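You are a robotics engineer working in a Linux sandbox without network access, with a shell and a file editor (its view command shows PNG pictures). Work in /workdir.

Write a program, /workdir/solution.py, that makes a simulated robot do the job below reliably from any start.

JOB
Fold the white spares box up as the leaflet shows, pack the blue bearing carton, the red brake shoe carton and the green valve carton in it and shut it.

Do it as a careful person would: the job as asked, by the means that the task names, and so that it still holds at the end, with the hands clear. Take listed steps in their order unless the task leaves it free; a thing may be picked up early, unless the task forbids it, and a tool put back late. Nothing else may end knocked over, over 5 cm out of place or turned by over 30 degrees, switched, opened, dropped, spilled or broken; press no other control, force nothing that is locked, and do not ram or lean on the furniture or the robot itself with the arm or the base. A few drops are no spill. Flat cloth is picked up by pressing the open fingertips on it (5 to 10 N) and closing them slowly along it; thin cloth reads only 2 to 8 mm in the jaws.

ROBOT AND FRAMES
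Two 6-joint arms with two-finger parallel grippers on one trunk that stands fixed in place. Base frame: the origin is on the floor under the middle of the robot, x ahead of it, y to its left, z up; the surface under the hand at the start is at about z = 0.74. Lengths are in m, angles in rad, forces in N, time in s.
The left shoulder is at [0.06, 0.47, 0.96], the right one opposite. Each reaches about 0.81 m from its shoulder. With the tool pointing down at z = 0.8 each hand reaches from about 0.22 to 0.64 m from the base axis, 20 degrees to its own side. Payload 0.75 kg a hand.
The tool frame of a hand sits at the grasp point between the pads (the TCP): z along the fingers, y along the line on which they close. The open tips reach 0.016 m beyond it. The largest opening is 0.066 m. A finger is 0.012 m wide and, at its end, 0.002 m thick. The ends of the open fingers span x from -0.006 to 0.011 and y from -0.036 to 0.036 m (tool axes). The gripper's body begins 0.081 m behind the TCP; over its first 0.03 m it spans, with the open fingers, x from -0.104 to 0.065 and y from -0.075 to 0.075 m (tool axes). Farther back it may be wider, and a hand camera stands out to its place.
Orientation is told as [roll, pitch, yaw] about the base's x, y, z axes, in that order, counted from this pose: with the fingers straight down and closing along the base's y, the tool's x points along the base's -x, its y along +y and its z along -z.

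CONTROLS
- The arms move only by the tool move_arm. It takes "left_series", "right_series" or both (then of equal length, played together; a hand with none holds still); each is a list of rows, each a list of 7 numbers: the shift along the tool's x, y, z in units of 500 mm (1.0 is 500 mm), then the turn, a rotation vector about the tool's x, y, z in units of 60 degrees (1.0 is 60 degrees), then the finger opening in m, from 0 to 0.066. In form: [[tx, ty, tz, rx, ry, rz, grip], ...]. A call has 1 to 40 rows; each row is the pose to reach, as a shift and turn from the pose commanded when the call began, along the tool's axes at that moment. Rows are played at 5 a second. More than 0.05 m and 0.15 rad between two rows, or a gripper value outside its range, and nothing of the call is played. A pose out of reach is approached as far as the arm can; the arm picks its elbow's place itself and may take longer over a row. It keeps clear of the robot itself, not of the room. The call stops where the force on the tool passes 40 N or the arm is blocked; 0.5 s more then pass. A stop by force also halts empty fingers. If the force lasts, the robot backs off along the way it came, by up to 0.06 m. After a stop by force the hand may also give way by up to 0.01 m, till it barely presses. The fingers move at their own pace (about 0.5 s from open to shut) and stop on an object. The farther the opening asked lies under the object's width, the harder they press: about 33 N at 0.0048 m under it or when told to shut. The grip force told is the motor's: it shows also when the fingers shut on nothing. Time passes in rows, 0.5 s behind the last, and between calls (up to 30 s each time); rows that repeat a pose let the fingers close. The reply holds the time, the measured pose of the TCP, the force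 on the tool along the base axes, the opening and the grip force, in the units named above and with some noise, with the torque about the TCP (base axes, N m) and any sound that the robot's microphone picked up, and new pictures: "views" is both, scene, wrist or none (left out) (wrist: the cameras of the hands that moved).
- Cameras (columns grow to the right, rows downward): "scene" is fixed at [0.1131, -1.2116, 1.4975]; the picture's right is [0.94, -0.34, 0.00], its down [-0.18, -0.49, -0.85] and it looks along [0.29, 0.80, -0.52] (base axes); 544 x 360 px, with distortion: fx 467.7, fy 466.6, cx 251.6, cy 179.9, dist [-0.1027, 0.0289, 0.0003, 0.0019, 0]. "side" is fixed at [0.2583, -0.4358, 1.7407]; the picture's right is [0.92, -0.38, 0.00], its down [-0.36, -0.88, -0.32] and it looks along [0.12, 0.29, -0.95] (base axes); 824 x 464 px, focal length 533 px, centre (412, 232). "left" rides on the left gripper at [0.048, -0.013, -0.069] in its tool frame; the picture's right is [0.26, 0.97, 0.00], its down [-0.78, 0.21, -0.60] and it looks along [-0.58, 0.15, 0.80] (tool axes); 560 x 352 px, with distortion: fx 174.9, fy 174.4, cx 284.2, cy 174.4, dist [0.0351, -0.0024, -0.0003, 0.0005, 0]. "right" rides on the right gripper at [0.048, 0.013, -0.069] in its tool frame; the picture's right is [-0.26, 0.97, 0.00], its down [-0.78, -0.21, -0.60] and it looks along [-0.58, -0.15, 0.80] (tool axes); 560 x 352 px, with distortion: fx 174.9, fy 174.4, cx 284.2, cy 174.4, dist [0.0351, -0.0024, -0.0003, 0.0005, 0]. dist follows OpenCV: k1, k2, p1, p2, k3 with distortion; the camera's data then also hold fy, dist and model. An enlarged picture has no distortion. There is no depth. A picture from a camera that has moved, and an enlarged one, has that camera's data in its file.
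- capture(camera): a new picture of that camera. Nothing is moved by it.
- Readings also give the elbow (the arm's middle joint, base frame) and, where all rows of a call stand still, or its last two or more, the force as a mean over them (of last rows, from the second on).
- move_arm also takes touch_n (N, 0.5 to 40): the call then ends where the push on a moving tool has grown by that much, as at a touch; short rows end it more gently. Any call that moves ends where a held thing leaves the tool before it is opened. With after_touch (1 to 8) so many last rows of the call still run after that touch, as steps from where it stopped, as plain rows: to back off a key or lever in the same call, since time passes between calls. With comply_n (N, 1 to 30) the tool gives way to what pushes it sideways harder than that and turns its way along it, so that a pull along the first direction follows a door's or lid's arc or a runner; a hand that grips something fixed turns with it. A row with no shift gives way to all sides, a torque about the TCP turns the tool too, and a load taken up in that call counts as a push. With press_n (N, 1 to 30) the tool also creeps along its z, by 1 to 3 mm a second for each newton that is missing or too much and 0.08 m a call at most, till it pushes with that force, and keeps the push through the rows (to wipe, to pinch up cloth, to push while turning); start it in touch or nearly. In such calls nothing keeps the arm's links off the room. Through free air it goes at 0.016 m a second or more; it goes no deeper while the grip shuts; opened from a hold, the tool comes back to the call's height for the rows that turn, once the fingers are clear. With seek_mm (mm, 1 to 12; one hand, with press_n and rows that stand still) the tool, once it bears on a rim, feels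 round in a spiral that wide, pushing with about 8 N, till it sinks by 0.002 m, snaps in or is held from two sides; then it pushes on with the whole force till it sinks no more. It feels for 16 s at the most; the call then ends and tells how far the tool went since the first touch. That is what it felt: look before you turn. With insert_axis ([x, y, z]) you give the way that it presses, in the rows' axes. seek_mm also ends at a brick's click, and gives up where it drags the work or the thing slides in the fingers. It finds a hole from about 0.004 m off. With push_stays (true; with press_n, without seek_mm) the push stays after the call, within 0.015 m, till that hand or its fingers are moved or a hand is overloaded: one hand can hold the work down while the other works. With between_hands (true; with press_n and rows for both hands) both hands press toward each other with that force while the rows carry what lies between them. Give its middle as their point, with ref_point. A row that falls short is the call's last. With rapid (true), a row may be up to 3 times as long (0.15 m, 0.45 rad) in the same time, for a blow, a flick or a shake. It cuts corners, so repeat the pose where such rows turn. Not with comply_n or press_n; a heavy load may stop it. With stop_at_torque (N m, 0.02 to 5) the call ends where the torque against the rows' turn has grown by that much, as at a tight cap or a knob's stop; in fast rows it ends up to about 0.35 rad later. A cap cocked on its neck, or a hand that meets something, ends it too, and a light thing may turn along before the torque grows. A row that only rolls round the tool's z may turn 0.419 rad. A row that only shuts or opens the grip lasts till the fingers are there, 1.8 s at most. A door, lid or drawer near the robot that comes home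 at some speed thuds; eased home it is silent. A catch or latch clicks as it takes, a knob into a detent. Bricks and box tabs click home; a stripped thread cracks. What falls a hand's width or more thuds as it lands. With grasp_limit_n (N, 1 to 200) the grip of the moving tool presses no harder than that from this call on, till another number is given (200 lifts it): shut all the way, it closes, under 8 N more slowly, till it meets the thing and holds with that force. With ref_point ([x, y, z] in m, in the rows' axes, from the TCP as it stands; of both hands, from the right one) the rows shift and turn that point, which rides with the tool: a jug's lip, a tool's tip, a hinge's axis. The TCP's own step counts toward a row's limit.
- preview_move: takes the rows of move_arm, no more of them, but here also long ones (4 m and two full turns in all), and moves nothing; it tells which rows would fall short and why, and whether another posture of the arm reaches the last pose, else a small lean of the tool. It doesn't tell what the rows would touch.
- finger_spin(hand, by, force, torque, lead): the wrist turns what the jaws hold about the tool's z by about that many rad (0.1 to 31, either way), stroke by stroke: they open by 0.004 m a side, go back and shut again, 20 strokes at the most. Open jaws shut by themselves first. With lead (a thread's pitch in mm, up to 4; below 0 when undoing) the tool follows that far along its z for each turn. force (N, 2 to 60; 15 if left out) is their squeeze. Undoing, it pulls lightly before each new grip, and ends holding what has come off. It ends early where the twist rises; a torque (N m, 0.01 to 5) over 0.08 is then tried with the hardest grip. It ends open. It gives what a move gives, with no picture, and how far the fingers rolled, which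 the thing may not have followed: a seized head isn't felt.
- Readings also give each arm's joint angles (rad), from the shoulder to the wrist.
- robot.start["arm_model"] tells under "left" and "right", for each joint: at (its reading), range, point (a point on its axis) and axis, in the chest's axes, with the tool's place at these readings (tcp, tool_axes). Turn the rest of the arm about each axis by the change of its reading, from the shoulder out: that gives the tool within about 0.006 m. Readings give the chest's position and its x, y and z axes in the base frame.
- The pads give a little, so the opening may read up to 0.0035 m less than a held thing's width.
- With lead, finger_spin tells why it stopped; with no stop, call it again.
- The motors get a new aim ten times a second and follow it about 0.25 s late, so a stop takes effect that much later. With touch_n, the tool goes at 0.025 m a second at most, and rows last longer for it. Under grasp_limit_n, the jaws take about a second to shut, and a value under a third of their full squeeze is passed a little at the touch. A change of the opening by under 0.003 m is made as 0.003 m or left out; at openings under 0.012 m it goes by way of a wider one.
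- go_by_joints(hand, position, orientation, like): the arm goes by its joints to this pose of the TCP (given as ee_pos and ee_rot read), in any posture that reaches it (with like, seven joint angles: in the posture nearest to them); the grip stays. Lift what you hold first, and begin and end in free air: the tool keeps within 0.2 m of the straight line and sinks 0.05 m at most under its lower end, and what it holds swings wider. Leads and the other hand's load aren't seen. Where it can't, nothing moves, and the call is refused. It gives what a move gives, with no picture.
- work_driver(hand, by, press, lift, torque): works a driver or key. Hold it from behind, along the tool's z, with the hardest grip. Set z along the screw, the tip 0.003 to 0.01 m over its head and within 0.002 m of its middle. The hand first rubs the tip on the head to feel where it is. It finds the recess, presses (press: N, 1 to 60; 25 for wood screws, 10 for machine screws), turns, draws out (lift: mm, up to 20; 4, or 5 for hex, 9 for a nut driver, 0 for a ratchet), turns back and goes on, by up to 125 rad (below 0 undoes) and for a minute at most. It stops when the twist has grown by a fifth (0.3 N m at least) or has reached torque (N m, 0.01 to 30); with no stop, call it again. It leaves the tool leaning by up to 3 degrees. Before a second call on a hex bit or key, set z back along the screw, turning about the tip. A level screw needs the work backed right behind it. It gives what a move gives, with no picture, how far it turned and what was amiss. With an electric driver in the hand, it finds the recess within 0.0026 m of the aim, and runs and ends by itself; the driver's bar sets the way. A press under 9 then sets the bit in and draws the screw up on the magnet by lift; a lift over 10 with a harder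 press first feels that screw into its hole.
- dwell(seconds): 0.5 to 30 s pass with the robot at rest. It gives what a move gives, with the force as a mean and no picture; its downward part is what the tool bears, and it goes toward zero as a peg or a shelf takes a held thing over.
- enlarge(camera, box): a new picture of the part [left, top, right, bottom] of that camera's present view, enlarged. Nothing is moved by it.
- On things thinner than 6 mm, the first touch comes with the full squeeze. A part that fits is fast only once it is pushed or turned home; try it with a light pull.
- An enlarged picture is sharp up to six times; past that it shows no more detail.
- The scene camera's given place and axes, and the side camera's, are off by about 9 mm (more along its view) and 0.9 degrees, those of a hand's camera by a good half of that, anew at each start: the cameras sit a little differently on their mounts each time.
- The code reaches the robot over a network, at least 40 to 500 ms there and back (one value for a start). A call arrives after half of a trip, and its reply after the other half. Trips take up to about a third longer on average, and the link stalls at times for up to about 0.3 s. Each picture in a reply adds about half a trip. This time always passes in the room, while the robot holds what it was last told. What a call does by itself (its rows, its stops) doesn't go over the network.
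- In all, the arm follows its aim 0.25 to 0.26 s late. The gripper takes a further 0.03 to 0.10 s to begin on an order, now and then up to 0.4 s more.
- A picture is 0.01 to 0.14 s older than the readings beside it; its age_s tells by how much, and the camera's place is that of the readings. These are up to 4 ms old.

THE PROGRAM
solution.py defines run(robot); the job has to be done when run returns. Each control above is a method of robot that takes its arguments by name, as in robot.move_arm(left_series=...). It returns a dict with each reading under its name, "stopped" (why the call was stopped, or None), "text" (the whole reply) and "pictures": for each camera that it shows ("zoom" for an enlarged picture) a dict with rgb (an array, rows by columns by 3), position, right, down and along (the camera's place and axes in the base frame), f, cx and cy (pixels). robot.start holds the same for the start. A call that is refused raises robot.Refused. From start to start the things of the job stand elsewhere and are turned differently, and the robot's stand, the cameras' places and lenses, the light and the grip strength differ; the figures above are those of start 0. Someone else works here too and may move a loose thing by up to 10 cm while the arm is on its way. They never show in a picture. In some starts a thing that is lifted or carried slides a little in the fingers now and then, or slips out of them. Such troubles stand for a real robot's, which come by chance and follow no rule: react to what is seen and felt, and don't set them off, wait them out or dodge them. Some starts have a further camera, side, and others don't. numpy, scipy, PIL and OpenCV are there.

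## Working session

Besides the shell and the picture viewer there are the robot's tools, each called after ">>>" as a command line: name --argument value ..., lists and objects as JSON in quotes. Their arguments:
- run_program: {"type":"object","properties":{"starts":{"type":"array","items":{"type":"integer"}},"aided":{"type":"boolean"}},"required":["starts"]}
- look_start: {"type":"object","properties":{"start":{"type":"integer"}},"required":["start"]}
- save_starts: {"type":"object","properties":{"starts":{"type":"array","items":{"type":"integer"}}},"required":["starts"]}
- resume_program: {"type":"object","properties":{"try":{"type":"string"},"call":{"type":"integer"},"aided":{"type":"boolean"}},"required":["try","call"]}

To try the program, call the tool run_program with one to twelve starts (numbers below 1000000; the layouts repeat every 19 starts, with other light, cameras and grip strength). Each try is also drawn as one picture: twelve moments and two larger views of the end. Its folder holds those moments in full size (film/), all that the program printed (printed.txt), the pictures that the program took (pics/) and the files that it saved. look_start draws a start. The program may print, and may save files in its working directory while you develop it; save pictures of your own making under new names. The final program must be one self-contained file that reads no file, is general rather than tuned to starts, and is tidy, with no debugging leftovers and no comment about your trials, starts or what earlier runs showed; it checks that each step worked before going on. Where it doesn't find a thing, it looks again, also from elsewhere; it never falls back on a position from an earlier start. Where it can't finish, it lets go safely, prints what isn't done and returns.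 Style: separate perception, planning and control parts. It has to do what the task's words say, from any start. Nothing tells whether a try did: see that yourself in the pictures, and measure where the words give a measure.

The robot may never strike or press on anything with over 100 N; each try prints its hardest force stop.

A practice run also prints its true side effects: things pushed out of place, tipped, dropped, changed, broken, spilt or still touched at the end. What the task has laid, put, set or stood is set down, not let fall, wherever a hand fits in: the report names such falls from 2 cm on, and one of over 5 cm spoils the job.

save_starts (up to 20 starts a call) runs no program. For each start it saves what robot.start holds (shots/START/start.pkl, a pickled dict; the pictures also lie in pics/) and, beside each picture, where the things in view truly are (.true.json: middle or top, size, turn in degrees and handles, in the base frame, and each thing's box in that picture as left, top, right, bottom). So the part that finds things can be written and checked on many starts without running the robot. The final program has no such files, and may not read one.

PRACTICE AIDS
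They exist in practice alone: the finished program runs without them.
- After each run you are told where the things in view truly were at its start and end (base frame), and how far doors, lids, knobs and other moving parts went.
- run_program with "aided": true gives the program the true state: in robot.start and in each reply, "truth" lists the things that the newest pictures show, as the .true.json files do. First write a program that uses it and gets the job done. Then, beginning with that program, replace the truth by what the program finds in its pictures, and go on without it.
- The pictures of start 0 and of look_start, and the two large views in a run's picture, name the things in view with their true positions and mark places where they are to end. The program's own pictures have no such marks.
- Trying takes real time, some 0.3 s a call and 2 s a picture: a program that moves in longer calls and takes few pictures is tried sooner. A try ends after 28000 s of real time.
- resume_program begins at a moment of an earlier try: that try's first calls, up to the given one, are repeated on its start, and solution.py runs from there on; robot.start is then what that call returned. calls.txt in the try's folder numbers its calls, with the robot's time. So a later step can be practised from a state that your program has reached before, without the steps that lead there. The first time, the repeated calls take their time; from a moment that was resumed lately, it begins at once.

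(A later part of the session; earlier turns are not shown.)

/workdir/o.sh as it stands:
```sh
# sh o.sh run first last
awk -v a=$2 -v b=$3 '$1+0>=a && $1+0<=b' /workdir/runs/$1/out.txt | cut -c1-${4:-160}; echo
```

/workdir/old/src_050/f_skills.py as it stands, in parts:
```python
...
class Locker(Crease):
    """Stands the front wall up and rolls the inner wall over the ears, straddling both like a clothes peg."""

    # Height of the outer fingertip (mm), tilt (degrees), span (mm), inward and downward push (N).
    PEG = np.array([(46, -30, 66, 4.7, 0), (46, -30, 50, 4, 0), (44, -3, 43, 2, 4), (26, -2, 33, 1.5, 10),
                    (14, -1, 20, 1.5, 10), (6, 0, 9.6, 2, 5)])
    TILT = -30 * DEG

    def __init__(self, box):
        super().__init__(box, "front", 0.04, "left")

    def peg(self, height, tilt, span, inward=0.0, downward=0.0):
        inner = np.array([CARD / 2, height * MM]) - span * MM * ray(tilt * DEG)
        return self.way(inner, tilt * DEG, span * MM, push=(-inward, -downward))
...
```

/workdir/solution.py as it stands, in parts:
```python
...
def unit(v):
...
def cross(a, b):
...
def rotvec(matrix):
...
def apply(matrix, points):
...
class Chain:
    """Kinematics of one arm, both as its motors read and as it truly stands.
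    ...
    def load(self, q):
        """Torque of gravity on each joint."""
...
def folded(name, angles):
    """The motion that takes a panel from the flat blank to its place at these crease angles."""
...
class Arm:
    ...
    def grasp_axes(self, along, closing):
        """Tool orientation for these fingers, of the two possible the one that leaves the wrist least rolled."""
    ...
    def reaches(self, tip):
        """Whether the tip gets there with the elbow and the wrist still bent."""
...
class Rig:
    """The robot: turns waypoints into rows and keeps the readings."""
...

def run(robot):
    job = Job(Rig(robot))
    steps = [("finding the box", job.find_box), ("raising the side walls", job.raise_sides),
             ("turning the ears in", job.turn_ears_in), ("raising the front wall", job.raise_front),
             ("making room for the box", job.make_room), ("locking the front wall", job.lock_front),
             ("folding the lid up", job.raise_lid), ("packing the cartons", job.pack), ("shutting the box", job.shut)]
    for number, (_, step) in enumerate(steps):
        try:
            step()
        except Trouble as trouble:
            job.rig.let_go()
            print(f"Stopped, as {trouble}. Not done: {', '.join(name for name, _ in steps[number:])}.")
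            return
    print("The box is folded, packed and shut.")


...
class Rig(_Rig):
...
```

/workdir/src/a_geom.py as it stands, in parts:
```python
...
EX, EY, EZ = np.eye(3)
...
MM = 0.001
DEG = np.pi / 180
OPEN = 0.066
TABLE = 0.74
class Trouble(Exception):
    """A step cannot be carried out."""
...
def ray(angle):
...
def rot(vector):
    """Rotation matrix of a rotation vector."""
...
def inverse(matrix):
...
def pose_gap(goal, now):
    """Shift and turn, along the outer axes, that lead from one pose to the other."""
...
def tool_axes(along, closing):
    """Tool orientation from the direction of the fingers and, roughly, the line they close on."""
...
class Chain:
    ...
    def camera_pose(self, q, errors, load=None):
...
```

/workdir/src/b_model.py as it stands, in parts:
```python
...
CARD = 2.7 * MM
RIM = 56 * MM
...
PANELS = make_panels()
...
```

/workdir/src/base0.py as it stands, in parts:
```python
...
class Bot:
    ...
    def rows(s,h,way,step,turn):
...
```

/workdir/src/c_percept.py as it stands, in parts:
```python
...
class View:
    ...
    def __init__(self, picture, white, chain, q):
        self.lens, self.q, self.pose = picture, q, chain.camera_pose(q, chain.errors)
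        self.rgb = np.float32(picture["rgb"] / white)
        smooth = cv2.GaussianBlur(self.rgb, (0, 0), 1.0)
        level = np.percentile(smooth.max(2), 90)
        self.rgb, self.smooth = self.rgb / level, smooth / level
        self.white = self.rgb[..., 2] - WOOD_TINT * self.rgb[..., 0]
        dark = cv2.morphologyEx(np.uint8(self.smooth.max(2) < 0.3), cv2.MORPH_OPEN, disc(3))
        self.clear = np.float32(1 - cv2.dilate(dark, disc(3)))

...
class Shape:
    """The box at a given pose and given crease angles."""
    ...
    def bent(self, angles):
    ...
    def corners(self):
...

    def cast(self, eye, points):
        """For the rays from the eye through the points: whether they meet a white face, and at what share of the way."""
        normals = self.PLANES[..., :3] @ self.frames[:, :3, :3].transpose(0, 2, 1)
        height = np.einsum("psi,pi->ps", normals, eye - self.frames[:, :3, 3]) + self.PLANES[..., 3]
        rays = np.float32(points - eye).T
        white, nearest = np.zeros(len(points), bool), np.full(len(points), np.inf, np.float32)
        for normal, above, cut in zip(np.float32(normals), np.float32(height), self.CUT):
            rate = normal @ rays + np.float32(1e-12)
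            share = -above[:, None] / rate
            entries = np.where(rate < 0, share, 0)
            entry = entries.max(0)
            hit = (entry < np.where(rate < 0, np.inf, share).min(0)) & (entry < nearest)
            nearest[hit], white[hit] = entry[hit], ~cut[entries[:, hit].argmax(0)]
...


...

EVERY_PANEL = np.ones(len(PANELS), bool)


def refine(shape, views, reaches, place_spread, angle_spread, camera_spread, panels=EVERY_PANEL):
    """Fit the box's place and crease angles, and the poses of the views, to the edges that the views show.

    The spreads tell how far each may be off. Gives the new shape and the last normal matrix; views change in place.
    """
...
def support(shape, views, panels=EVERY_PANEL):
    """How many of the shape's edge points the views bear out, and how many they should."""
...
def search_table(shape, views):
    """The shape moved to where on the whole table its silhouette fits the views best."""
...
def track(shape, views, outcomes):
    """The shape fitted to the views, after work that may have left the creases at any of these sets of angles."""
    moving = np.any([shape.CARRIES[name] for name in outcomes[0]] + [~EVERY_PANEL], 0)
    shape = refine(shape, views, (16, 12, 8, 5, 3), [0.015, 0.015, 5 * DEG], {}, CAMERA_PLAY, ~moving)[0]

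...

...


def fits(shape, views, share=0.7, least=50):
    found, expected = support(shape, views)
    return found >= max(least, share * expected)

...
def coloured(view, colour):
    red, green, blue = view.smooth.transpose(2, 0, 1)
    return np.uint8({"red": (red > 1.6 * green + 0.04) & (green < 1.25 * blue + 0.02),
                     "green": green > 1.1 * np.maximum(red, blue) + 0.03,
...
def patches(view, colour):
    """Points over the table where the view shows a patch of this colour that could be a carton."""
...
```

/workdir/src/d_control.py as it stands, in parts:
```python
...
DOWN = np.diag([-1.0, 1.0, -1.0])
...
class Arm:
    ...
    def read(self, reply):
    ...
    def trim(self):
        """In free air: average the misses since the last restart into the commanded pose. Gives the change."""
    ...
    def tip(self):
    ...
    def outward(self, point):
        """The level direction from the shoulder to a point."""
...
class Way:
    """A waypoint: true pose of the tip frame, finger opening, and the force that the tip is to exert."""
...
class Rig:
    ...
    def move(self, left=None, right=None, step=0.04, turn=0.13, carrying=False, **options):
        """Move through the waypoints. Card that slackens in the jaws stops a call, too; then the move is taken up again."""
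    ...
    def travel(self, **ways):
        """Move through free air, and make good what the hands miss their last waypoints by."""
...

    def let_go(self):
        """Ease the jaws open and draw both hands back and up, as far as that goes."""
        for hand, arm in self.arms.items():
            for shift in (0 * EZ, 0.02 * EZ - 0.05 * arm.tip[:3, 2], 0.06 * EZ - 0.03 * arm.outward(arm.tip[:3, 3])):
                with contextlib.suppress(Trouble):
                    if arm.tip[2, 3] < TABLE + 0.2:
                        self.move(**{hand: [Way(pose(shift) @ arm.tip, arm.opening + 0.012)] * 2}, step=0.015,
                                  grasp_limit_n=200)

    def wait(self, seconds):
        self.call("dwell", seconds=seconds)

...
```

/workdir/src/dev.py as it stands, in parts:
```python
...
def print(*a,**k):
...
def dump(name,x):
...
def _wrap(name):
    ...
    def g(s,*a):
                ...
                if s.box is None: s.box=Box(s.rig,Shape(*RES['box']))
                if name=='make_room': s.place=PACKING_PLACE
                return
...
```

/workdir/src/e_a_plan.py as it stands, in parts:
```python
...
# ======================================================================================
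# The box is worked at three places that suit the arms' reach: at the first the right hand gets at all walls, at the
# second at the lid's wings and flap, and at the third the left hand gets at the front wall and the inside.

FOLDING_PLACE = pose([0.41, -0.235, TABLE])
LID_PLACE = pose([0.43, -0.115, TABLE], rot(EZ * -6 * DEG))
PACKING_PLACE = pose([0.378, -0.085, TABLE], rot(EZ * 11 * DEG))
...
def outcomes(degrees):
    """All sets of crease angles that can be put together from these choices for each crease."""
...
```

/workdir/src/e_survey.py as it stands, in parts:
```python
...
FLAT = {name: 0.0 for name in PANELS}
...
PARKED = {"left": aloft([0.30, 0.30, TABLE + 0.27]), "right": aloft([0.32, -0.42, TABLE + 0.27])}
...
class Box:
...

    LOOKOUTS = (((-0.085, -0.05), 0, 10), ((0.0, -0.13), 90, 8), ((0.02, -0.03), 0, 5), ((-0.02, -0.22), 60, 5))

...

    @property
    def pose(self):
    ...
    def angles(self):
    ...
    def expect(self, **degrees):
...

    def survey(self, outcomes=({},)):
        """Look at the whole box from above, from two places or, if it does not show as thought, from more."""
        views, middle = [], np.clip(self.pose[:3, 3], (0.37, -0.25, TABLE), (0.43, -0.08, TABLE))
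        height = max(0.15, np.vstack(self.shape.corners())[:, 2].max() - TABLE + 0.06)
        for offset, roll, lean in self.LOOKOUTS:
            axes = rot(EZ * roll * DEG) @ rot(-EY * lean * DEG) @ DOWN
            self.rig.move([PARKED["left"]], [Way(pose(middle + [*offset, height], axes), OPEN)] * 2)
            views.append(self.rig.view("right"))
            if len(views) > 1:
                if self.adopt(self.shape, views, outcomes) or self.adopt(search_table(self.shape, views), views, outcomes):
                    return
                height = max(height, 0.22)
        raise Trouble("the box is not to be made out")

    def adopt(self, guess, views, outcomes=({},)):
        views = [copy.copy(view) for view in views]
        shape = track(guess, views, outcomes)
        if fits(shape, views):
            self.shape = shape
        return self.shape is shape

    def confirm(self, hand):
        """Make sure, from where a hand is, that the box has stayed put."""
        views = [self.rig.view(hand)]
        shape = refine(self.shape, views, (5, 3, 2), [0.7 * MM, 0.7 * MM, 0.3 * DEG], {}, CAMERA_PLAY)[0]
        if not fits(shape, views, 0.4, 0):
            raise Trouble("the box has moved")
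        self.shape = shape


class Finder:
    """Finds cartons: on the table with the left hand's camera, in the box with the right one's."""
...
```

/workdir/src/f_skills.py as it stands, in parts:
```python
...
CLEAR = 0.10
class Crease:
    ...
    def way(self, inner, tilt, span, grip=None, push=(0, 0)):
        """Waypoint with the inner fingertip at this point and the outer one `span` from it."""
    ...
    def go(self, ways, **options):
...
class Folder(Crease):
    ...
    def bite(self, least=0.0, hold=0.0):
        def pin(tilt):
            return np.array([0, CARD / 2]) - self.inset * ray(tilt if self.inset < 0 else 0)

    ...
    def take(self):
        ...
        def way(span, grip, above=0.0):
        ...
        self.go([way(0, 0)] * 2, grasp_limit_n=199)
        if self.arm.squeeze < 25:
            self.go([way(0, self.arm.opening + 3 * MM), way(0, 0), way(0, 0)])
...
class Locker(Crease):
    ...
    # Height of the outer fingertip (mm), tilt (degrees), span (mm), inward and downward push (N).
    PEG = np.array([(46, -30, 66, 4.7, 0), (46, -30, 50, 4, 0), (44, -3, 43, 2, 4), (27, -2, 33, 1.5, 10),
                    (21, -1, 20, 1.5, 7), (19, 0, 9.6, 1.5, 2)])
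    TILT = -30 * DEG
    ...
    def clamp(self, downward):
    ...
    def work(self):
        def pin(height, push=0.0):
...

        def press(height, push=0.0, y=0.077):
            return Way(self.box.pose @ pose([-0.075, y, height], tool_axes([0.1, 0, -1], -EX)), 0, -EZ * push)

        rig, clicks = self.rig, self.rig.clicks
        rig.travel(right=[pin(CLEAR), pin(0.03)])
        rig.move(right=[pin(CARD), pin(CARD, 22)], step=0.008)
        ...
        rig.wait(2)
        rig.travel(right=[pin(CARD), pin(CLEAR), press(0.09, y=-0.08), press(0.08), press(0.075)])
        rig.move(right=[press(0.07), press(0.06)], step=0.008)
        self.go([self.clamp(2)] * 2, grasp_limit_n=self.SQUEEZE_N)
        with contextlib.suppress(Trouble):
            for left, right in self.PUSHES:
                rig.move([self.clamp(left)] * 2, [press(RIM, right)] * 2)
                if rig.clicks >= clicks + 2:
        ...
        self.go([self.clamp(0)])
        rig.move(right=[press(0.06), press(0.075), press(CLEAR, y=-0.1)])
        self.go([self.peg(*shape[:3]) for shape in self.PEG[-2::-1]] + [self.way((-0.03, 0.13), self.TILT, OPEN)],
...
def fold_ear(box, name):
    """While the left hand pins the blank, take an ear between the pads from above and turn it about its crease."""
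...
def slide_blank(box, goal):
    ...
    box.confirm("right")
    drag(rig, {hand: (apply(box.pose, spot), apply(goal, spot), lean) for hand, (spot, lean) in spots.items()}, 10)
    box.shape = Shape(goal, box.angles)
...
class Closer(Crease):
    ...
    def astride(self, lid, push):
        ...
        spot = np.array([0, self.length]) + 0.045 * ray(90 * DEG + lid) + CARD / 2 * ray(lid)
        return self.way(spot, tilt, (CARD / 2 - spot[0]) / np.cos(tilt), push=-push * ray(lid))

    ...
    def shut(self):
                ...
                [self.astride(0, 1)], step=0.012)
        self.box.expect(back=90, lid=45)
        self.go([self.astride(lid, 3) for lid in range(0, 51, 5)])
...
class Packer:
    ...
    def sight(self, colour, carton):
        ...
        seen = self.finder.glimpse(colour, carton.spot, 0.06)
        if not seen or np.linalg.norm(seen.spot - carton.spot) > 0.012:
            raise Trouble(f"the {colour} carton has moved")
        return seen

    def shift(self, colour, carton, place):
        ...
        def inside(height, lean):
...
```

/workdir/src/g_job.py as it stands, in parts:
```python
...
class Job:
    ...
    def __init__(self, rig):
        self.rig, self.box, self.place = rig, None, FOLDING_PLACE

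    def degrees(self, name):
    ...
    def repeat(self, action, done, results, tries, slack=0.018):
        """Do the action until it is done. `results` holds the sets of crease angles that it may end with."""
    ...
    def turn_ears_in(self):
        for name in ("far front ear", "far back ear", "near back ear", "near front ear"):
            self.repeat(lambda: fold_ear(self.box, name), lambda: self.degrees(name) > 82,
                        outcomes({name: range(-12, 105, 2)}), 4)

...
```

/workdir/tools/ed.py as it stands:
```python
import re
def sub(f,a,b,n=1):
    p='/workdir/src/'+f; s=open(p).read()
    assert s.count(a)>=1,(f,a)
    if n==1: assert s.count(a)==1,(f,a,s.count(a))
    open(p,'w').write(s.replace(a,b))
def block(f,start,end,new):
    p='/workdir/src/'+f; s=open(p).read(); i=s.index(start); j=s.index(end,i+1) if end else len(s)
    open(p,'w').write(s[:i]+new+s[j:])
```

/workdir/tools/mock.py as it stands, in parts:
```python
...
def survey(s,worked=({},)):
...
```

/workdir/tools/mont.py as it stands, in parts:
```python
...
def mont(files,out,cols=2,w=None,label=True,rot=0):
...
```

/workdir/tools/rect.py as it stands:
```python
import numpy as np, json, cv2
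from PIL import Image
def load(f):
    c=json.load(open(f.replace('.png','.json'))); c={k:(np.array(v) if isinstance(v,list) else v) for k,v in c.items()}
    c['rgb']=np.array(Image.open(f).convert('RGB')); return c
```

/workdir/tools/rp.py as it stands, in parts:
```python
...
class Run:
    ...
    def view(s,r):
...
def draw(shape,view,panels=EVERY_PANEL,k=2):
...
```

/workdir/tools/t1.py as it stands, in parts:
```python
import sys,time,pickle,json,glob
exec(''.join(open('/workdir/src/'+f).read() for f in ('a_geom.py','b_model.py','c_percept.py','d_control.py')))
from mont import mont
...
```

```bash
cd /workdir && grep -h -A1 "LOOK False" runs/051*/out.txt | cut -c1-150 | head -60; sh o.sh 051_start4 228 273 140
```

```text
550  LOOK False 18/255 err(3.0 -16.9 3.9) back 90/45 lid 45/20
550  LOOK False 18/255 err(3.0 -16.9 3.9) back 90/45 lid 45/20
552  LOOK False 21/339 err(3.0 -16.9 3.9) back 90/45 lid 45/20
552  LOOK False 21/339 err(3.0 -16.9 3.9) back 90/45 lid 45/20
554  LOOK False 29/443 err(2.9 -16.8 4.0) back 90/45 lid 45/20
554  LOOK False 29/443 err(2.9 -16.8 4.0) back 90/45 lid 45/20
Stopped, as the box is not to be made out. Not done: shutting the box.
--
62  LOOK False 28/292 err(14.0 -54.6 -12.2)
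62  LOOK True 271/276 err(0.9 -1.1 0.0)
--
324  LOOK False 101/403 err(-28.0 5.2 0.3) top 83/79 nw 6/25
324  LOOK True 354/360 err(0.5 0.4 0.1) top 83/79 nw 25/25
--
510  LOOK False 28/281 err(4.5 -30.6 3.0) top 84/78 back 90/44 lid 45/20
510  LOOK False 28/281 err(4.5 -30.6 3.0) top 84/78 back 90/44 lid 45/20
512  LOOK False 29/376 err(4.5 -30.6 3.0) top 84/78 back 90/44 lid 45/20
512  LOOK False 29/376 err(4.5 -30.6 3.0) top 84/78 back 90/44 lid 45/20
514  LOOK False 50/482 err(4.7 -30.3 2.6) top 84/78 back 90/44 lid 45/20
514  LOOK False 50/482 err(4.7 -30.3 2.6) top 84/78 back 90/44 lid 45/20
Stopped, as the box is not to be made out. Not done: shutting the box.
--
62  LOOK False 14/270 err(-6.1 -42.6 -14.9)
62  LOOK True 275/284 err(-0.8 -0.9 0.1)
--
62  LOOK False 32/304 err(12.1 -23.1 -20.0)
62  LOOK True 302/308 err(-0.8 -0.6 0.0)
--
139  LOOK False 44/366 err(39.3 4.1 0.3) fs 23/36 ffe -1/0 fbe -1/0
139  LOOK True 310/319 err(-0.4 -0.1 -0.1) fs 38/36 ffe -1/0 fbe -1/0
--
367  LOOK False 69/376 err(-35.4 6.9 -1.1) top 83/79 nw 32/30
367  LOOK True 339/361 err(0.6 1.2 -0.1) top 83/79 nw 30/30
--
390  LOOK False 74/409 err(-38.2 6.4 -1.5) top 83/79 nw 30/33
390  LOOK True 335/355 err(0.4 1.2 -0.1) top 83/79 nw 32/33
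228 t462 l(59 163 29) e(-1 -3 -3) g55.2/0 r(-104 122 81) e(2 -2 -0) g66.0/0
230 t465 l(58 164 4) e(-2 -2 2) g55.2/0 r(-106 122 60) e(3 -2 -1) g40.0/0
231 t468 r(-98 121 29) e(-15 84 -3) g2.0/27 ns 87 nfe 7 right hand out of reach, approached as far as the arm canrow 8 (row 8: the arm would
232 t469 l(57 164 4) e(-1 -0 0) g64.4/0 left hand out of reach, approached as far as the arm canrow 1 (row 1: the arm would meet the other a
233 t470 l(57 164 4) e(17 -23 -61) g64.4/0 left hand out of reach, approached as far as the arm canrow 1 (row 1: the arm would meet the othe
234 t471 l(57 164 4) e(18 -24 -60) g64.4/0 left hand out of reach, approached as far as the arm canrow 1 (row 1: the arm would meet the othe
235 t472 r(-95 121 30) e(2 0 1) g14.0/1 nfe 4 right hand out of reach, approached as far as the arm canrow 1 (row 1: the arm would meet the 
236 t474 r(-98 124 99) e(-1 2 -1) g26.0/0 ns 83 nfe 1
237 t476 r(-118 101 158) e(-2 1 -1) g38.0/0
238 t479 box 0.405 -0.200 4.1
241  LOOK True 302/322 err(0.7 0.4 -0.0) nfe 53/1
242 t485 r(102 -7 76) e(-5 3 -5) g66.0/0
243 t486 r(109 -8 84) e(3 2 3) g66.0/0
245 t488 r(104 -10 15) e(2 -0 -1) g2.0/27 box 0.407 -0.199 3.9
246 t492 r(110 -9 100) e(2 1 -1) g40.0/0 box 0.416 -0.232 0.0
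250  LOOK True 356/404 err(1.3 0.3 -0.2) nfe 53/1
251 t503 l(53 179 3) e(-7 13 -29) g55.2/0 F23 r(-64 106 83) e(5 -0 -0) g66.0/0 box 0.418 -0.236 -0.3
252 t504 l(56 175 6) e(-4 9 -26) g55.2/0 r(-66 105 82) e(3 -0 -1) g66.0/0
253 t505 l(61 167 31) e(1 1 -2) g55.2/0 r(-69 104 81) e(-0 -2 -2) g66.0/0
255 t507 l(57 167 3) e(-3 1 1) g55.2/0 r(-71 105 64) e(2 -1 -1) g40.0/0
256 t513 r(-81 38 34) e(2 1 1) g0.0/21
258 t522 r(-59 77 104) e(1 -2 1) g30.0/0
259 t524 l(60 170 99) e(-0 4 -4) g55.2/0
263  LOOK True 385/394 err(1.5 0.6 -0.1) nfe 0/1
264 t537 l(54 165 29) e(-6 -1 -3) g55.2/0 r(-104 125 81) e(2 1 -0) g66.0/0
266 t539 l(57 165 4) e(-3 -1 1) g55.2/0 F23 r(-107 125 61) e(2 0 0) g40.0/0
267 t546 r(-82 37 33) e(1 0 1) g2.0/27 ns 87 front -2 nfe 153
269 t556 r(-58 77 104) e(2 -1 1) g30.0/0 ns 83 nfe 89
270 t558 l(59 165 102) e(-1 -1 -1) g55.2/0
```

```bash
cd /workdir && cat > /tmp/t2.py <<'E'
exec(open('/workdir/tools/rp.py').read())
ims=[]
for d in ('runs/051_start5','runs/051_start18'):
    R=Run(d)
    for l in R.looks[-6::2]:
        for g in ((46,22),(37,4)):
            vs=[R.view(v) for v in l['views']]; sh=Shape(*l['guess']).bent(dict(back=g[0]*DEG,lid=g[1]*DEG))
            for nm,s0 in (('direct',sh),('search',search_table(sh,vs))):
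                v2=[copy.copy(v) for v in vs]; t=time.time(); s=track(s0,v2,l['worked'])
                print(d[5:],len(vs),g,nm,(pose_gap(s0.pose,l['B'])[[0,1,5]]*[1000,1000,57.3]).round(),'%d/%d'%support(s,v2),(pose_gap(s.pose,l['B'])[[0,1,5]]*[1000,1000,57.3]).round(1),*['%s %.0f/%.0f'%(k,s.angles[k]/DEG,l['ang'][k]/DEG) for k in('back','lid')],'%.0fs'%(time.time()-t))
    ims+=[draw(Shape(l['B'],{**FLAT,**l['ang']}),v,k=1) for v in vs]
mont(ims,'v/a.png',4) if 0 else None
W=Image.new('RGB',(560*2,352*2))
for i,m in enumerate(ims[:4]): W.paste(m,(560*(i%2),352*(i//2)))
W.save('v/a.png')
E
python3 /tmp/t2.py; cat tools/mont.py
```

```text
051_start5 2 (46, 22) direct [  4. -31.   3.] 311/339 [ 1.4  1.  -0.1] back 42/44 lid 22/20 5s
051_start5 2 (46, 22) search [-2. 12.  1.] 311/339 [ 1.4  1.1 -0.1] back 42/44 lid 22/20 5s
051_start5 2 (37, 4) direct [  4. -31.   3.] 311/339 [ 1.5  1.  -0.1] back 42/44 lid 22/20 5s
051_start5 2 (37, 4) search [-17.  90.   1.] 53/169 [-11.2  81.5   0.3] back 91/44 lid 32/20 5s
051_start5 3 (46, 22) direct [  4. -31.   3.] 442/471 [ 1.5  1.  -0.1] back 41/44 lid 23/20 7s
051_start5 3 (46, 22) search [-2.  9.  1.] 442/471 [ 1.5  1.1 -0.1] back 41/44 lid 23/20 8s
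051_start5 3 (37, 4) direct [  4. -31.   3.] 442/471 [ 1.5  1.1 -0.1] back 42/44 lid 23/20 7s
051_start5 3 (37, 4) search [-2.  9.  1.] 442/471 [ 1.5  1.1 -0.1] back 42/44 lid 23/20 7s
051_start5 4 (46, 22) direct [  5. -30.   3.] 515/557 [ 1.5  1.9 -0.5] back 42/44 lid 22/20 9s
051_start5 4 (46, 22) search [-2. 13.  0.] 515/557 [ 1.5  1.9 -0.5] back 42/44 lid 22/20 10s
051_start5 4 (37, 4) direct [  5. -30.   3.] 514/557 [ 1.5  1.9 -0.5] back 42/44 lid 22/20 10s
051_start5 4 (37, 4) search [-20. 109.   0.] 64/333 [-16.1 111.    1.3] back 81/44 lid 95/20 8s
051_start18 2 (46, 22) direct [  3. -17.   4.] 317/344 [ 1.3  0.6 -0.1] back 43/45 lid 23/20 5s
051_start18 2 (46, 22) search [-3.  6.  1.] 318/345 [ 1.2  0.7 -0.1] back 43/45 lid 23/20 5s
051_start18 2 (37, 4) direct [  3. -17.   4.] 318/345 [ 1.3  0.6 -0.1] back 43/45 lid 23/20 5s
051_start18 2 (37, 4) search [-3.  9.  1.] 318/345 [ 1.3  0.7 -0.1] back 43/45 lid 23/20 5s
051_start18 3 (46, 22) direct [  3. -17.   4.] 422/449 [ 1.3  0.5 -0.1] back 42/45 lid 23/20 7s
051_start18 3 (46, 22) search [-3.  6.  1.] 422/449 [ 1.3  0.6 -0.1] back 42/45 lid 23/20 6s
051_start18 3 (37, 4) direct [  3. -17.   4.] 422/449 [ 1.3  0.5 -0.1] back 42/45 lid 23/20 7s
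051_start18 3 (37, 4) search [-6. 18. 10.] 422/449 [ 1.3  0.6 -0.1] back 42/45 lid 23/20 6s
051_start18 4 (46, 22) direct [  3. -17.   4.] 478/527 [1.2 0.7 0. ] back 42/45 lid 23/20 8s
051_start18 4 (46, 22) search [-3.  6.  1.] 478/527 [1.2 0.7 0. ] back 42/45 lid 23/20 8s
051_start18 4 (37, 4) direct [  3. -17.   4.] 478/527 [1.2 0.7 0. ] back 42/45 lid 23/20 9s
051_start18 4 (37, 4) search [387.  96. -23.] 128/478 [380.2 129.   -6.7] back 77/45 lid 75/20 9s
import sys
from PIL import Image, ImageDraw
def mont(files,out,cols=2,w=None,label=True,rot=0):
    ims=[Image.open(f).convert('RGB') if isinstance(f,str) else f for f in files]
    if rot: ims=[i.rotate(rot,expand=False) for i in ims]
    if w: ims=[i.resize((w,int(i.height*w/i.width)),Image.LANCZOS) for i in ims]
    W=max(i.width for i in ims);H=max(i.height for i in ims)
    rows=(len(ims)+cols-1)//cols
    M=Image.new('RGB',(W*cols,H*rows))
    for k,i in enumerate(ims):
        if label and isinstance(files[k],str):
            d=ImageDraw.Draw(i); s='/'.join(files[k].split('/')[-3:]).replace('pics/','').replace('.png','')
            d.rectangle([0,0,6*len(s)+4,12],fill=(0,0,0)); d.text((2,0),s,fill=(255,255,0))
        M.paste(i,((k%cols)*W,(k//cols)*H))
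    M.save(out)
if __name__=='__main__':
    mont(sys.argv[4:],sys.argv[1],int(sys.argv[2]),int(sys.argv[3]) or None)
```

View /workdir/v/a.png

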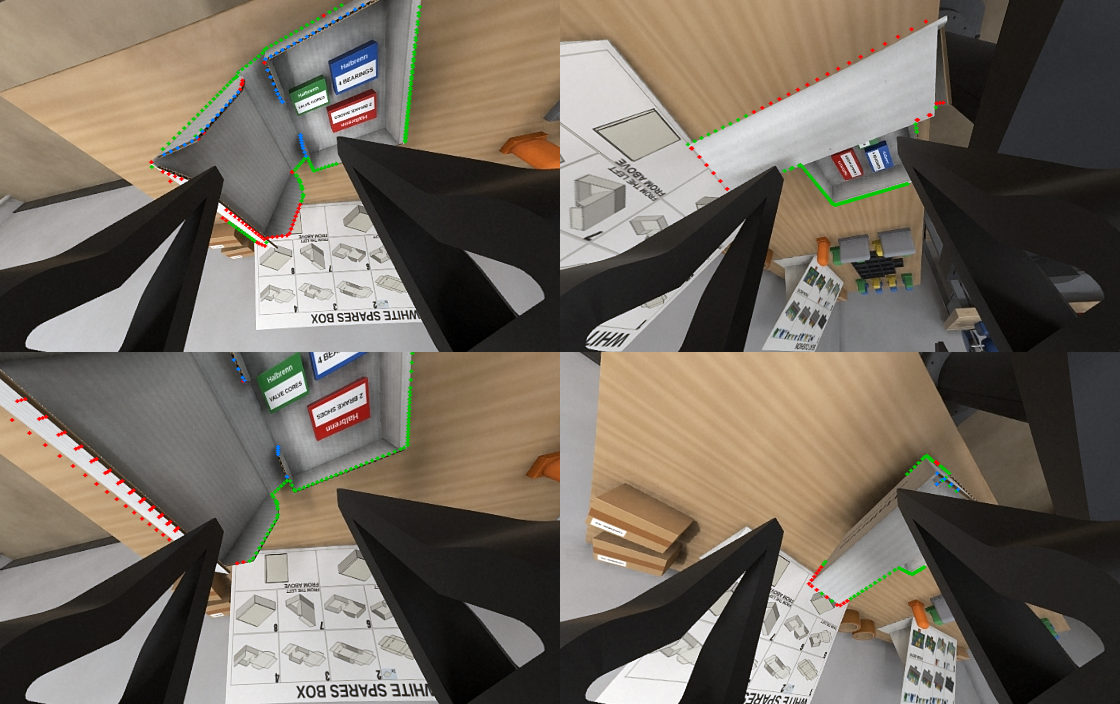

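```bash
cd /workdir && cat > /tmp/e.py <<'E'
exec(open('/workdir/tools/ed.py').read())
# places
sub('e_a_plan.py','''# The box is worked at three places that suit the arms' reach: at the first the right hand gets at all walls, at the
# second at the lid's wings and flap, and at the third the left hand gets at the front wall and the inside.

FOLDING_PLACE = pose([0.41, -0.235, TABLE])
''','''# The box is worked at four places that suit the arms' reach: there the right hand gets at the side walls, at the ears
# and the front wall, and at the lid's wings and flap; at the last the left hand gets at the front wall and the inside.

SIDE_PLACE = pose([0.41, -0.235, TABLE])
EAR_PLACE = pose([0.388, -0.248, TABLE])
''')
sub('g_job.py','FOLDING_PLACE','SIDE_PLACE')
sub('g_job.py','''        for name in ("far front ear", "far back ear", "near back ear", "near front ear"):
            self.repeat(lambda: fold_ear(self.box, name), lambda: self.degrees(name) > 82,
                        outcomes({name: range(-12, 105, 2)}), 4)''','''        self.place = EAR_PLACE
        for name in ("far front ear", "far back ear", "near back ear", "near front ear"):
            self.repeat(lambda: fold_ear(self.box, name), lambda: self.degrees(name) > 82,
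                        outcomes({name: range(-12, 105, 2)}), 5, 0.012)''')
sub('dev.py',"if name=='make_room': s.place=PACKING_PLACE","s.place={'make_room':PACKING_PLACE,'turn_ears_in':EAR_PLACE}.get(name,s.place)")
# tracker
sub('c_percept.py','''        self.lens, self.q, self.pose = picture, q, chain.camera_pose(q, chain.errors)
''','''        self.lens, self.q = picture, q
        self.pose = self.reckoned = chain.camera_pose(q, chain.errors)
''')
sub('c_percept.py','''    def cast(self, eye, points):''','''    def height(self):
        return np.vstack(self.corners())[:, 2].max() - TABLE

    def cast(self, eye, points):''')
sub('c_percept.py','''EVERY_PANEL = np.ones(len(PANELS), bool)
''','''EVERY_PANEL = np.ones(len(PANELS), bool)


def carried_by(names):
    """Which panels turn with any of these."""
    return np.any([Shape.CARRIES[name] for name in names] + [~EVERY_PANEL], 0)
''')
sub('c_percept.py','''    moving = np.any([shape.CARRIES[name] for name in outcomes[0]] + [~EVERY_PANEL], 0)
''','''    moving = carried_by(outcomes[0])
    for view in views:
        view.pose = view.reckoned
''')
sub('c_percept.py','''def fits(shape, views, share=0.7, least=50):
    found, expected = support(shape, views)''','''def fits(shape, views, share=0.7, least=50, panels=EVERY_PANEL):
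    found, expected = support(shape, views, panels)''')
sub('c_percept.py','''    return np.uint8({"red": (red > 1.6 * green + 0.04) & (green < 1.25 * blue + 0.02),''','''    pink = (0.36 * red + 0.54 * blue > green + 0.02) & (red > blue + 0.1)
    return np.uint8({"red": pink | (red > 1.6 * green + 0.04) & (green < 1.25 * blue + 0.02),''')
block('e_survey.py','    LOOKOUTS = (((-0.085','    @property','''    LOOKOUTS = (((-0.085, -0.05), 0, 10), ((0.0, -0.13), 90, 8), ((-0.11, 0.02), 45, 5), ((0.02, -0.03), 0, 5),
                ((-0.02, -0.22), 60, 5))

    def __init__(self, rig, shape):
        self.rig, self.shape, self.seen = rig, shape, shape

''')
block('e_survey.py','    def survey(self','    def confirm','''    def survey(self, outcomes=({},)):
        """Look at the box from above: from two places, and from more until it and the worked panels show well."""
        views, found, middle = [], False, np.clip(self.pose[:3, 3], (0.37, -0.25, TABLE), (0.43, -0.08, TABLE))
        height = 0.06 + max(0.09, *(self.shape.bent(angles).height() for angles in outcomes[::-3]))
        for offset, roll, lean in self.LOOKOUTS:
            axes = rot(EZ * roll * DEG) @ rot(-EY * lean * DEG) @ DOWN
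            self.rig.move([PARKED["left"]], [Way(pose(middle + [*offset, height], axes), OPEN)] * 2)
            views.append(self.rig.view("right"))
            if len(views) < 2:
                continue
            if not any(self.adopt(guess, views, outcomes) for guess in self.guesses(views)):
                height = max(height, 0.22)
                continue
            found = True
            if not outcomes[0] or fits(self.shape, views, 0.65, 10, carried_by(outcomes[0])):
                break
        if not found:
            raise Trouble("the box is not to be made out")

    def guesses(self, views):
        shapes = self.shape, self.shape.bent(self.seen.angles)
        yield from shapes
        yield from (search_table(shape, views) for shape in shapes)

    def adopt(self, guess, views, outcomes):
        shape = track(guess, views, outcomes)
        if fits(shape, views):
            self.shape = self.seen = shape
        return self.shape is shape

''')
# skills
sub('f_skills.py','''        if self.arm.squeeze < 25:''','''        if self.arm.squeeze < 15:''')
sub('f_skills.py','''            return np.array([0, CARD / 2]) - self.inset''','''            return np.array([0, CARD / 2 + 2 * MM * np.sin(tilt)]) - self.inset''')
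sub('f_skills.py','''(27, -2, 33, 1.5, 10),
                    (21, -1, 20, 1.5, 7), (19, 0, 9.6, 1.5, 2)])''','''(26, -2, 33, 1.5, 10),
                    (19, -1, 20, 1.5, 9), (18, 0, 9.6, 1.5, 4)])''')
sub('f_skills.py','''        def press(height, push=0.0, y=0.077):
            return Way(self.box.pose @ pose([-0.075, y, height], tool_axes([0.1, 0, -1], -EX)), 0, -EZ * push)

        rig, clicks = self.rig, self.rig.clicks
''','''        def press(y, height, push=0.0):
            return Way(self.box.pose @ pose([-0.075, y, height], tool_axes([0.28, 0, -1], -EX)), 0, -EZ * push)

        rig, clicks = self.rig, self.rig.clicks
''')
sub('f_skills.py','''        rig.travel(right=[pin(CARD), pin(CLEAR), press(0.09, y=-0.08), press(0.08), press(0.075)])
        rig.move(right=[press(0.07), press(0.06)], step=0.008)
        self.go([self.clamp(2)] * 2, grasp_limit_n=self.SQUEEZE_N)
''','''        rig.travel(right=[pin(CARD), pin(CLEAR), press(-0.08, 0.09), press(0.079, 0.08), press(0.079, 0.075)])
        self.go([self.clamp(2)] * 2, grasp_limit_n=self.SQUEEZE_N)
        rim = (inverse(self.box.pose) @ self.arm.tip)[1, 3]
        rig.move(right=[press(rim, 0.07), press(rim, 0.06)], step=0.008)
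''')
sub('f_skills.py','[press(RIM, right)]','[press(rim, RIM, right)]')
sub('f_skills.py','[press(0.06), press(0.075), press(CLEAR, y=-0.1)]','[press(rim, 0.06), press(rim, 0.075), press(-0.1, CLEAR)]')
sub('f_skills.py','''        return self.way(spot, tilt, (CARD / 2 - spot[0]) / np.cos(tilt), push=-push * ray(lid))''','''        span = (CARD / 2 - spot[0]) / np.cos(tilt) + min(9 * MM, 0.02 * lid)
        return self.way(spot, tilt, min(span, OPEN), push=-push * ray(lid))''')
sub('f_skills.py','self.box.expect(back=90, lid=45)','self.box.expect(back=45, lid=24)')
sub('f_skills.py','''        if not seen or np.linalg.norm(seen.spot - carton.spot) > 0.012:
            raise Trouble(f"the {colour} carton has moved")
        return seen
''','''        spots = [seen.spot] if seen else patches(self.rig.view("left"), colour)
        if not any(np.linalg.norm((spot - carton.spot)[:2]) < 0.012 for spot in spots):
            raise Trouble(f"the {colour} carton has moved")
        return seen or carton
''')
sub('f_skills.py','for hand, (spot, lean) in spots.items()}, 10)','for hand, (spot, lean) in spots.items()}, 8)')
block('d_control.py','    def let_go(self):','    def wait(self','''    def let_go(self):
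        """Ease the jaws open and draw both hands back and up, as far as that goes. One may have to wait for the other."""
        for hand in ("right", "left", "right"):
            arm = self.arms[hand]
            with contextlib.suppress(Trouble):
                for shift in (0 * EZ, 0.02 * EZ - 0.05 * arm.tip[:3, 2], 0.06 * EZ - 0.03 * arm.outward(arm.tip[:3, 3])):
                    shift *= arm.tip[2, 3] < TABLE + 0.2
                    self.move(**{hand: [Way(pose(shift) @ arm.tip, arm.opening + 0.012)] * 2}, step=0.015, grasp_limit_n=200)
                arm.trim()

''')
E
python3 /tmp/e.py && sed -n '/def let_go/,/def wait/p' src/d_control.py && python3 tools/mock.py 0 2 4 6 17
```

```text
    def let_go(self):
        """Ease the jaws open and draw both hands back and up, as far as that goes. One may have to wait for the other."""
        for hand in ("right", "left", "right"):
            arm = self.arms[hand]
            with contextlib.suppress(Trouble):
                for shift in (0 * EZ, 0.02 * EZ - 0.05 * arm.tip[:3, 2], 0.06 * EZ - 0.03 * arm.outward(arm.tip[:3, 3])):
                    shift *= arm.tip[2, 3] < TABLE + 0.2
                    self.move(**{hand: [Way(pose(shift) @ arm.tip, arm.opening + 0.012)] * 2}, step=0.015, grasp_limit_n=200)
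                arm.trim()

    def wait(self, seconds):
The box is folded, packed and shut.
0 mock ok 734 254
The box is folded, packed and shut.
2 mock ok 726 249
The box is folded, packed and shut.
4 mock ok 728 249
The box is folded, packed and shut.
6 mock ok 726 249
The box is folded, packed and shut.
17 mock ok 714 245
```

```bash
cd /workdir && cat > /tmp/e.py <<'E'
exec(open('/workdir/tools/ed.py').read())
block('d_control.py','    def let_go(self):','    def wait(self','''    def let_go(self):
        """Ease the jaws open and draw both hands back and up, as far as that goes. One may have to wait for the other."""
        for hand in ("right", "left", "right"):
            arm = self.arms[hand]
            for shift in (0 * EZ, 0.02 * EZ - 0.05 * arm.tip[:3, 2], 0.06 * EZ - 0.03 * arm.outward(arm.tip[:3, 3])):
                with contextlib.suppress(Trouble):
                    if arm.tip[2, 3] < TABLE + 0.16:
                        self.move(**{hand: [Way(pose(shift) @ arm.tip, arm.opening + 0.012)] * 2}, step=0.015,
                                  grasp_limit_n=200)
        for arm in self.arms.values():
            if arm.tip[2, 3] > TABLE + 0.07:
                arm.trim()

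''')
E
python3 /tmp/e.py
sed -e 's/^for k in sys.argv.*/REC={}\n_mv=Mock.move_arm\ndef body(a,q):\n    T,P,_=a.chain.links(q); return np.r_[[apply(T,[0,0,-d]) for d in np.linspace(.08,.25,8)],np.linspace(P[4],P[2],8)],T\ndef mv(s,**kw):\n    n=max(len(kw.get(h+"_series",[])) for h in HANDS); w="\/".join(f.name+(str(f.lineno) if f.name=="work" else "") for f in traceback.extract_stack()[2:-3] if f.name not in("repeat","attempt","<lambda>","travel","go","arrive"))+getattr(s,"tag","")\n    o={h:(a.aim,a.q) for h,a in s.arms.items()}\n    for i in range(1,n+1):\n        for h,a in s.arms.items(): a.aim=o[h][0]\n        r=_mv(s,**{k:(v[i-1:i] if k.endswith("series") else v) for k,v in kw.items()})\n        (A,TA),(B,TB)=(body(s.arms[h],s.arms[h].q) for h in HANDS); D=np.linalg.norm(A[:,None]-B,axis=2); i,j=np.unravel_index(D.argmin(),D.shape)\n        if D.min()<REC.get(w,[9])[0]: REC[w]=(D.min(),TA,TB,unit(A[i]-B[j]),i,j)\n    return r\nMock.move_arm=mv\n_fe=fold_ear\ndef fold_ear(b,n): M.tag=n; _fe(b,n); M.tag=""\n&/' tools/mock.py > tools/mock2.py; cat >> tools/mock2.py <<'E'
for w,r in REC.items():
    if r[0]<.3: print(w,round(r[0],3),r[3].round(2),r[4:])
pickle.dump(REC,open('/tmp/rec.pkl','wb'))
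E
python3 tools/mock2.py 4
```

```text
4 FAIL TypeError('can only concatenate str (not "function") to str') [('<module>', 74), ('run', 1594), ('raise_sides', 1531), ('keep_in_place', 1507), ('attempt', 30), ('<lambda>', 1507), ('move_box', 1342), ('slide_blank', 1328), ('travel', 817), ('move', 801), ('call', 767), ('mv', 58)]
```

```bash
cd /workdir && sed -i 's/^Mock.move_arm=mv/Mock.move_arm=mv; Mock.tag=""/' tools/mock2.py && python3 tools/mock2.py 4
```

```text
The box is folded, packed and shut.
4 mock ok 2772 2520
turn_ears_in/fold_ear/fold_earfar front ear 0.184 [-0.69  0.72 -0.08] (np.int64(0), np.int64(0))
turn_ears_in/survey 0.216 [-0.44  0.9  -0.03] (np.int64(0), np.int64(0))
turn_ears_in/fold_ear/fold_earnear back ear 0.287 [ 0.35  0.89 -0.29] (np.int64(0), np.int64(0))
turn_ears_in/fold_ear/fold_earnear front ear 0.153 [ 0.55  0.8  -0.25] (np.int64(2), np.int64(0))
lock_front/keep_in_place/move_box/carry 0.279 [0.26 0.96 0.03] (np.int64(0), np.int64(8))
lock_front/work1257 0.294 [-0.13  0.97  0.2 ] (np.int64(0), np.int64(0))
lock_front/work1258 0.256 [-0.16  0.93  0.32] (np.int64(0), np.int64(0))
lock_front/work1260 0.224 [-0.14  0.94  0.3 ] (np.int64(0), np.int64(0))
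lock_front/work1261 0.237 [-0.11  0.97  0.23] (np.int64(0), np.int64(0))
lock_front/work1263 0.144 [0.99 0.16 0.  ] (np.int64(2), np.int64(0))
lock_front/work1264 0.146 [0.98 0.19 0.07] (np.int64(2), np.int64(0))
lock_front/work1266 0.146 [0.98 0.19 0.  ] (np.int64(1), np.int64(0))
lock_front/work1269 0.147 [0.98 0.21 0.  ] (np.int64(1), np.int64(0))
lock_front/work1272 0.158 [0.93 0.37 0.05] (np.int64(1), np.int64(0))
lock_front/work1273 0.144 [ 0.99  0.15 -0.03] (np.int64(2), np.int64(0))
lock_front/work1274 0.219 [ 0.5   0.86 -0.06] (np.int64(1), np.int64(0))
lock_front/survey 0.287 [0.31 0.95 0.09] (np.int64(0), np.int64(0))
raise_lid/raise_lid 0.15 [ 0.59  0.78 -0.21] (np.int64(9), np.int64(7))
shut/shut 0.26 [-0.21  0.96  0.19] (np.int64(0), np.int64(0))
```

```bash
cd /workdir && python3 - <<'E'
import pickle
R=pickle.load(open('/tmp/rec.pkl','rb'))
keys=['turn_ears_in/fold_ear/fold_earfar front ear','turn_ears_in/survey','turn_ears_in/fold_ear/fold_earnear front ear','lock_front/work1260','lock_front/work1263','lock_front/work1269','raise_lid/raise_lid','shut/shut']
s='CFG='+repr([(k,R[k][1].tolist(),R[k][2].tolist(),R[k][3].tolist()) for k in keys])+'''
def run(robot):
    rig=Rig(robot); L,Rr=rig.arms['left'],rig.arms['right']
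    for a in (L,Rr): a.chain.tip=np.zeros(3)
    for k,A,B,d in CFG:
        A,B,d=pose(.04*EZ)@np.array(A),pose(.04*EZ)@np.array(B),np.array(d); d[2]=0; d=unit(d)
        try:
            rig.move([PARKED['left']],[Way(pose(-.04*d)@B,.03)]); rig.travel(left=[Way(A,.03)],right=[Way(pose(-.04*d)@B,.03)])
            o=inverse(Rr.aim); rows=[]
            for i in range(1,36):
                st=o@pose((i*.004-.04)*d)@B; rows.append([*map(float,st[:3,3]/.5),*map(float,rotvec(st[:3,:3])/(60*DEG)),.03])
            r=robot.preview_move(right_series=rows); print(k,r['text'][:230].replace('\\n',' '))
        except Exception as e: print(k,'ERR',e)
'''
open('/tmp/x.py','w').write(s)
E
cat src/[a-z]_*.py /tmp/x.py > solution.py
```

```text
(no output)
```

>>> run_program --starts '[4]' --aided true

```text
start 4: the program ran to its end; ended at 45 s after 24 calls; force stops 1, the hardest at 40 N; side effects: none; picture: runs/052_start4/film.png
truly, at the start (base frame, m): white spares box middle [0.382, -0.072, 0.741], turned -168.0 degrees; blue bearing carton middle [0.297, 0.164, 0.749], turned 71.0 degrees; white spares box inside top [0.382, -0.073, 0.743], turned -168.0 degrees; red brake shoe carton middle [0.452, 0.236, 0.749], turned 125.0 degrees; green valve carton middle [0.654, 0.217, 0.749], turned 50.0 degrees; white spares box right side middle [0.257, -0.099, 0.741], turned to 0.0 degrees (shut 90.0, open 0.0); white spares box back wall middle [0.405, -0.177, 0.741], turned to -0.0 degrees (shut 90.0, open 0.0); white spares box front wall middle [0.359, 0.034, 0.741], turned to -0.0 degrees (shut 90.0, open 0.0); white spares box right back ear middle [0.28, -0.204, 0.741], turned to 0.0 degrees (shut 90.0, open 0.0); white spares box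 right front ear middle [0.234, 0.006, 0.741], turned to -0.0 degrees (shut 90.0, open 0.0); white spares box wall top middle [0.352, 0.063, 0.741], turned to -0.0 degrees (shut 90.0, open 0.0); white spares box left side middle [0.507, -0.044, 0.741], turned to 0.0 degrees (shut 90.0, open 0.0); white spares box inner wall middle [0.346, 0.092, 0.741], turned to -0.0 degrees (shut 90.0, open 0.0); grey hip guide middle [0.335, 0.372, 0.781], turned -90.0 degrees; white spares box left back ear middle [0.53, -0.149, 0.741], turned to 0.0 degrees (shut 90.0, open 0.0); white spares box lid middle [0.427, -0.278, 0.741], turned to 0.0 degrees (shut 90.0, open 0.0)
truly, at the end (base frame, m): white spares box middle [0.387, -0.068, 0.742], turned -168.0 degrees; blue bearing carton middle [0.297, 0.164, 0.749], turned 71.0 degrees; white spares box inside top [0.387, -0.07, 0.743], turned -168.0 degrees; red brake shoe carton middle [0.452, 0.236, 0.749], turned 125.0 degrees; green valve carton middle [0.654, 0.217, 0.749], turned 50.0 degrees; white spares box back wall middle [0.41, -0.174, 0.742], turned to -0.0 degrees (shut 90.0, open 0.0); white spares box lid middle [0.432, -0.274, 0.741], turned to 0.0 degrees (shut 90.0, open 0.0); white spares box right back ear middle [0.285, -0.2, 0.742], turned to 0.2 degrees (shut 90.0, open 0.0); white spares box right lid wing middle [0.318, -0.303, 0.742], turned to 0.0 degrees (shut 90.0, open 0.0); white spares box front wall middle [0.364, 0.038, 0.742], turned to 0.2 degrees (shut 90.0, open 0.0); white spares box left back ear middle [0.535, -0.146, 0.742], turned to 0.3 degrees (shut 90.0, open 0.0); white spares box wall top middle [0.358, 0.067, 0.742], turned to 0.0 degrees (shut 90.0, open 0.0); white spares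 box right side middle [0.262, -0.095, 0.742], turned to 0.1 degrees (shut 90.0, open 0.0); white spares box inner wall middle [0.352, 0.096, 0.742], turned to 0.0 degrees (shut 90.0, open 0.0); white spares box left lid wing middle [0.547, -0.253, 0.742], turned to 0.1 degrees (shut 90.0, open 0.0); white spares box left front ear middle [0.489, 0.064, 0.742], turned to 0.1 degrees (shut 90.0, open 0.0)
truly, parts that move: white spares box right side turns from 90 (shut) to 0 (open) degrees: 0 at the start, 0 to 0.1 on the way, 0.1 at the end; white spares box back wall turns from 90 (shut) to 0 (open) degrees: -0 at the start, -0 to -0 on the way, -0 at the end; white spares box front wall turns from 90 (shut) to 0 (open) degrees: -0 at the start, -0 to 0.2 on the way, 0.2 at the end; white spares box right back ear turns from 90 (shut) to 0 (open) degrees: 0 at the start, 0 to 0.2 on the way, 0.2 at the end; white spares box right front ear turns from 90 (shut) to 0 (open) degrees: -0 at the start, -0 to 0.1 on the way, 0.1 at the end; white spares box wall top turns from 90 (shut) to 0 (open) degrees: -0 at the start, -0 to -0 on the way, 0 at the end; white spares box left side turns from 90 (shut) to 0 (open) degrees: 0 at the start, 0 to 0.2 on the way, 0.2 at the end; white spares box inner wall turns from 90 (shut) to 0 (open) degrees: -0 at the start, -0 to -0 on the way, 0 at the end
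turn_ears_in/fold_ear/fold_earfar front ear right hand would fall short: row 30, 31, 32, 33, 34, 35 (row 30: the arm would meet the other arm; short by 0.005 m and 0.0 rad; no clear posture reaches the last pose from here; it does with the tool turned by [0.0, 0.262, 0.0] r
turn_ears_in/survey right hand would fall short: row 35 (row 35: the arm would meet the other arm; short by 0.006 m and 0.0 rad; no clear posture reaches the last pose from here; it does with the tool turned by [0.0, 0.262, 0.0] rad about the base ax
turn_ears_in/fold_ear/fold_earnear front ear ERR stopped in row 12 (left hand): the force on the tool passed its limit at 40 N (the readings are from after the stop); the commanded pose is now the measured one
lock_front/work1260 every row is in reach
lock_front/work1263 right hand would fall short: row 21, 22, 23, 24, 25, 26, 27, 28, 29, 30, 31, 32, 33, 34, 35 (row 21: the arm would meet the other arm; short by 0.003 m and 0.0 rad; no clear posture reaches the last pose from here)
lock_front/work1269 right hand would fall short: row 25, 26, 27, 28, 29, 30, 31, 32, 33, 34, 35 (row 25: the arm would meet the other arm; short by 0.007 m and 0.0 rad; no clear posture reaches the last pose from here; it does with the tool turned by
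raise_lid/raise_lid right hand would fall short: row 32, 33, 34, 35 (row 32: joint 5 at its end (1 is at the shoulder); short by 0.006 m and 0.0 rad; no clear posture reaches the last pose from here; it does with the tool turned by [0.052, -0.314, 0.
shut/shut every row is in reach
```

```bash
cd /workdir && cat > /tmp/x.py <<'E'
def run(robot):
    rig=Rig(robot); L,Rr=rig.arms['left'],rig.arms['right']; P=pose(.07*EZ)@EAR_PLACE; name='near front ear'; ear=PANELS[name]; side=PANELS[ear.parent]
    def way(angle, grip, height=30 * MM, lean=87 * DEG):
        tip = side.crease + side.outward * height + ear.outward * (abs(ear.crease[1]) + 46 * MM)
        axes = tool_axes(-side.outward, -EZ * ear.outward[1])
        return P @ folded(name, {ear.parent: lean, name: angle * DEG}) @ pose(tip, axes)
    def pin(x,y,lean,az,push):
        p=apply(P,[x,y,0]); o=rot(EZ*az*DEG)@L.outward(p); lean*=DEG
        return Way(pose(p,L.grasp_axes(o*np.sin(lean)-EZ*np.cos(lean),cross(EZ,o))),.055,-EZ*push)
    d=unit([.7,.7,0])
    rig.move([PARKED['left']],[Way(pose(-.06*d)@way(0,0),0)])
    for c in (.06,.166,36,0,15),(.066,.17,42,0,15),(.066,.17,36,-20,15),(.066,.17,40,-30,15):
        w=pin(*c); out=[]
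        try:
            rig.move([Way(pose(.05*EZ)@w.tip,.055),w,w])
            for ang in (-10,0,15,35,60,90,150):
                o=inverse(Rr.aim); rows=[]
                for i in range(1,36):
                    st=o@pose((i*.004-.04)*d)@way(ang,0)@pose(-Chain.TIP); rows.append([*map(float,st[:3,3]/.5),*map(float,rotvec(st[:3,:3])/(60*DEG)),0])
                t=robot.preview_move(right_series=rows)['text']; m=re.search(r'\(row (\d+): (.{22})',t); out.append((ang,int(m[1])*4-40,m[2][-8:]) if m else (ang,99))
        except Exception as e: out.append(str(e)[:60])
        print(c,L.reaches(pose(-.07*EZ)@w.tip),L.reaches(pose([.01,-.012,.03])@w.tip),L.q.round(2),out)
E
cat src/[a-z]_*.py /tmp/x.py > solution.py
```

```text
(no output)
```

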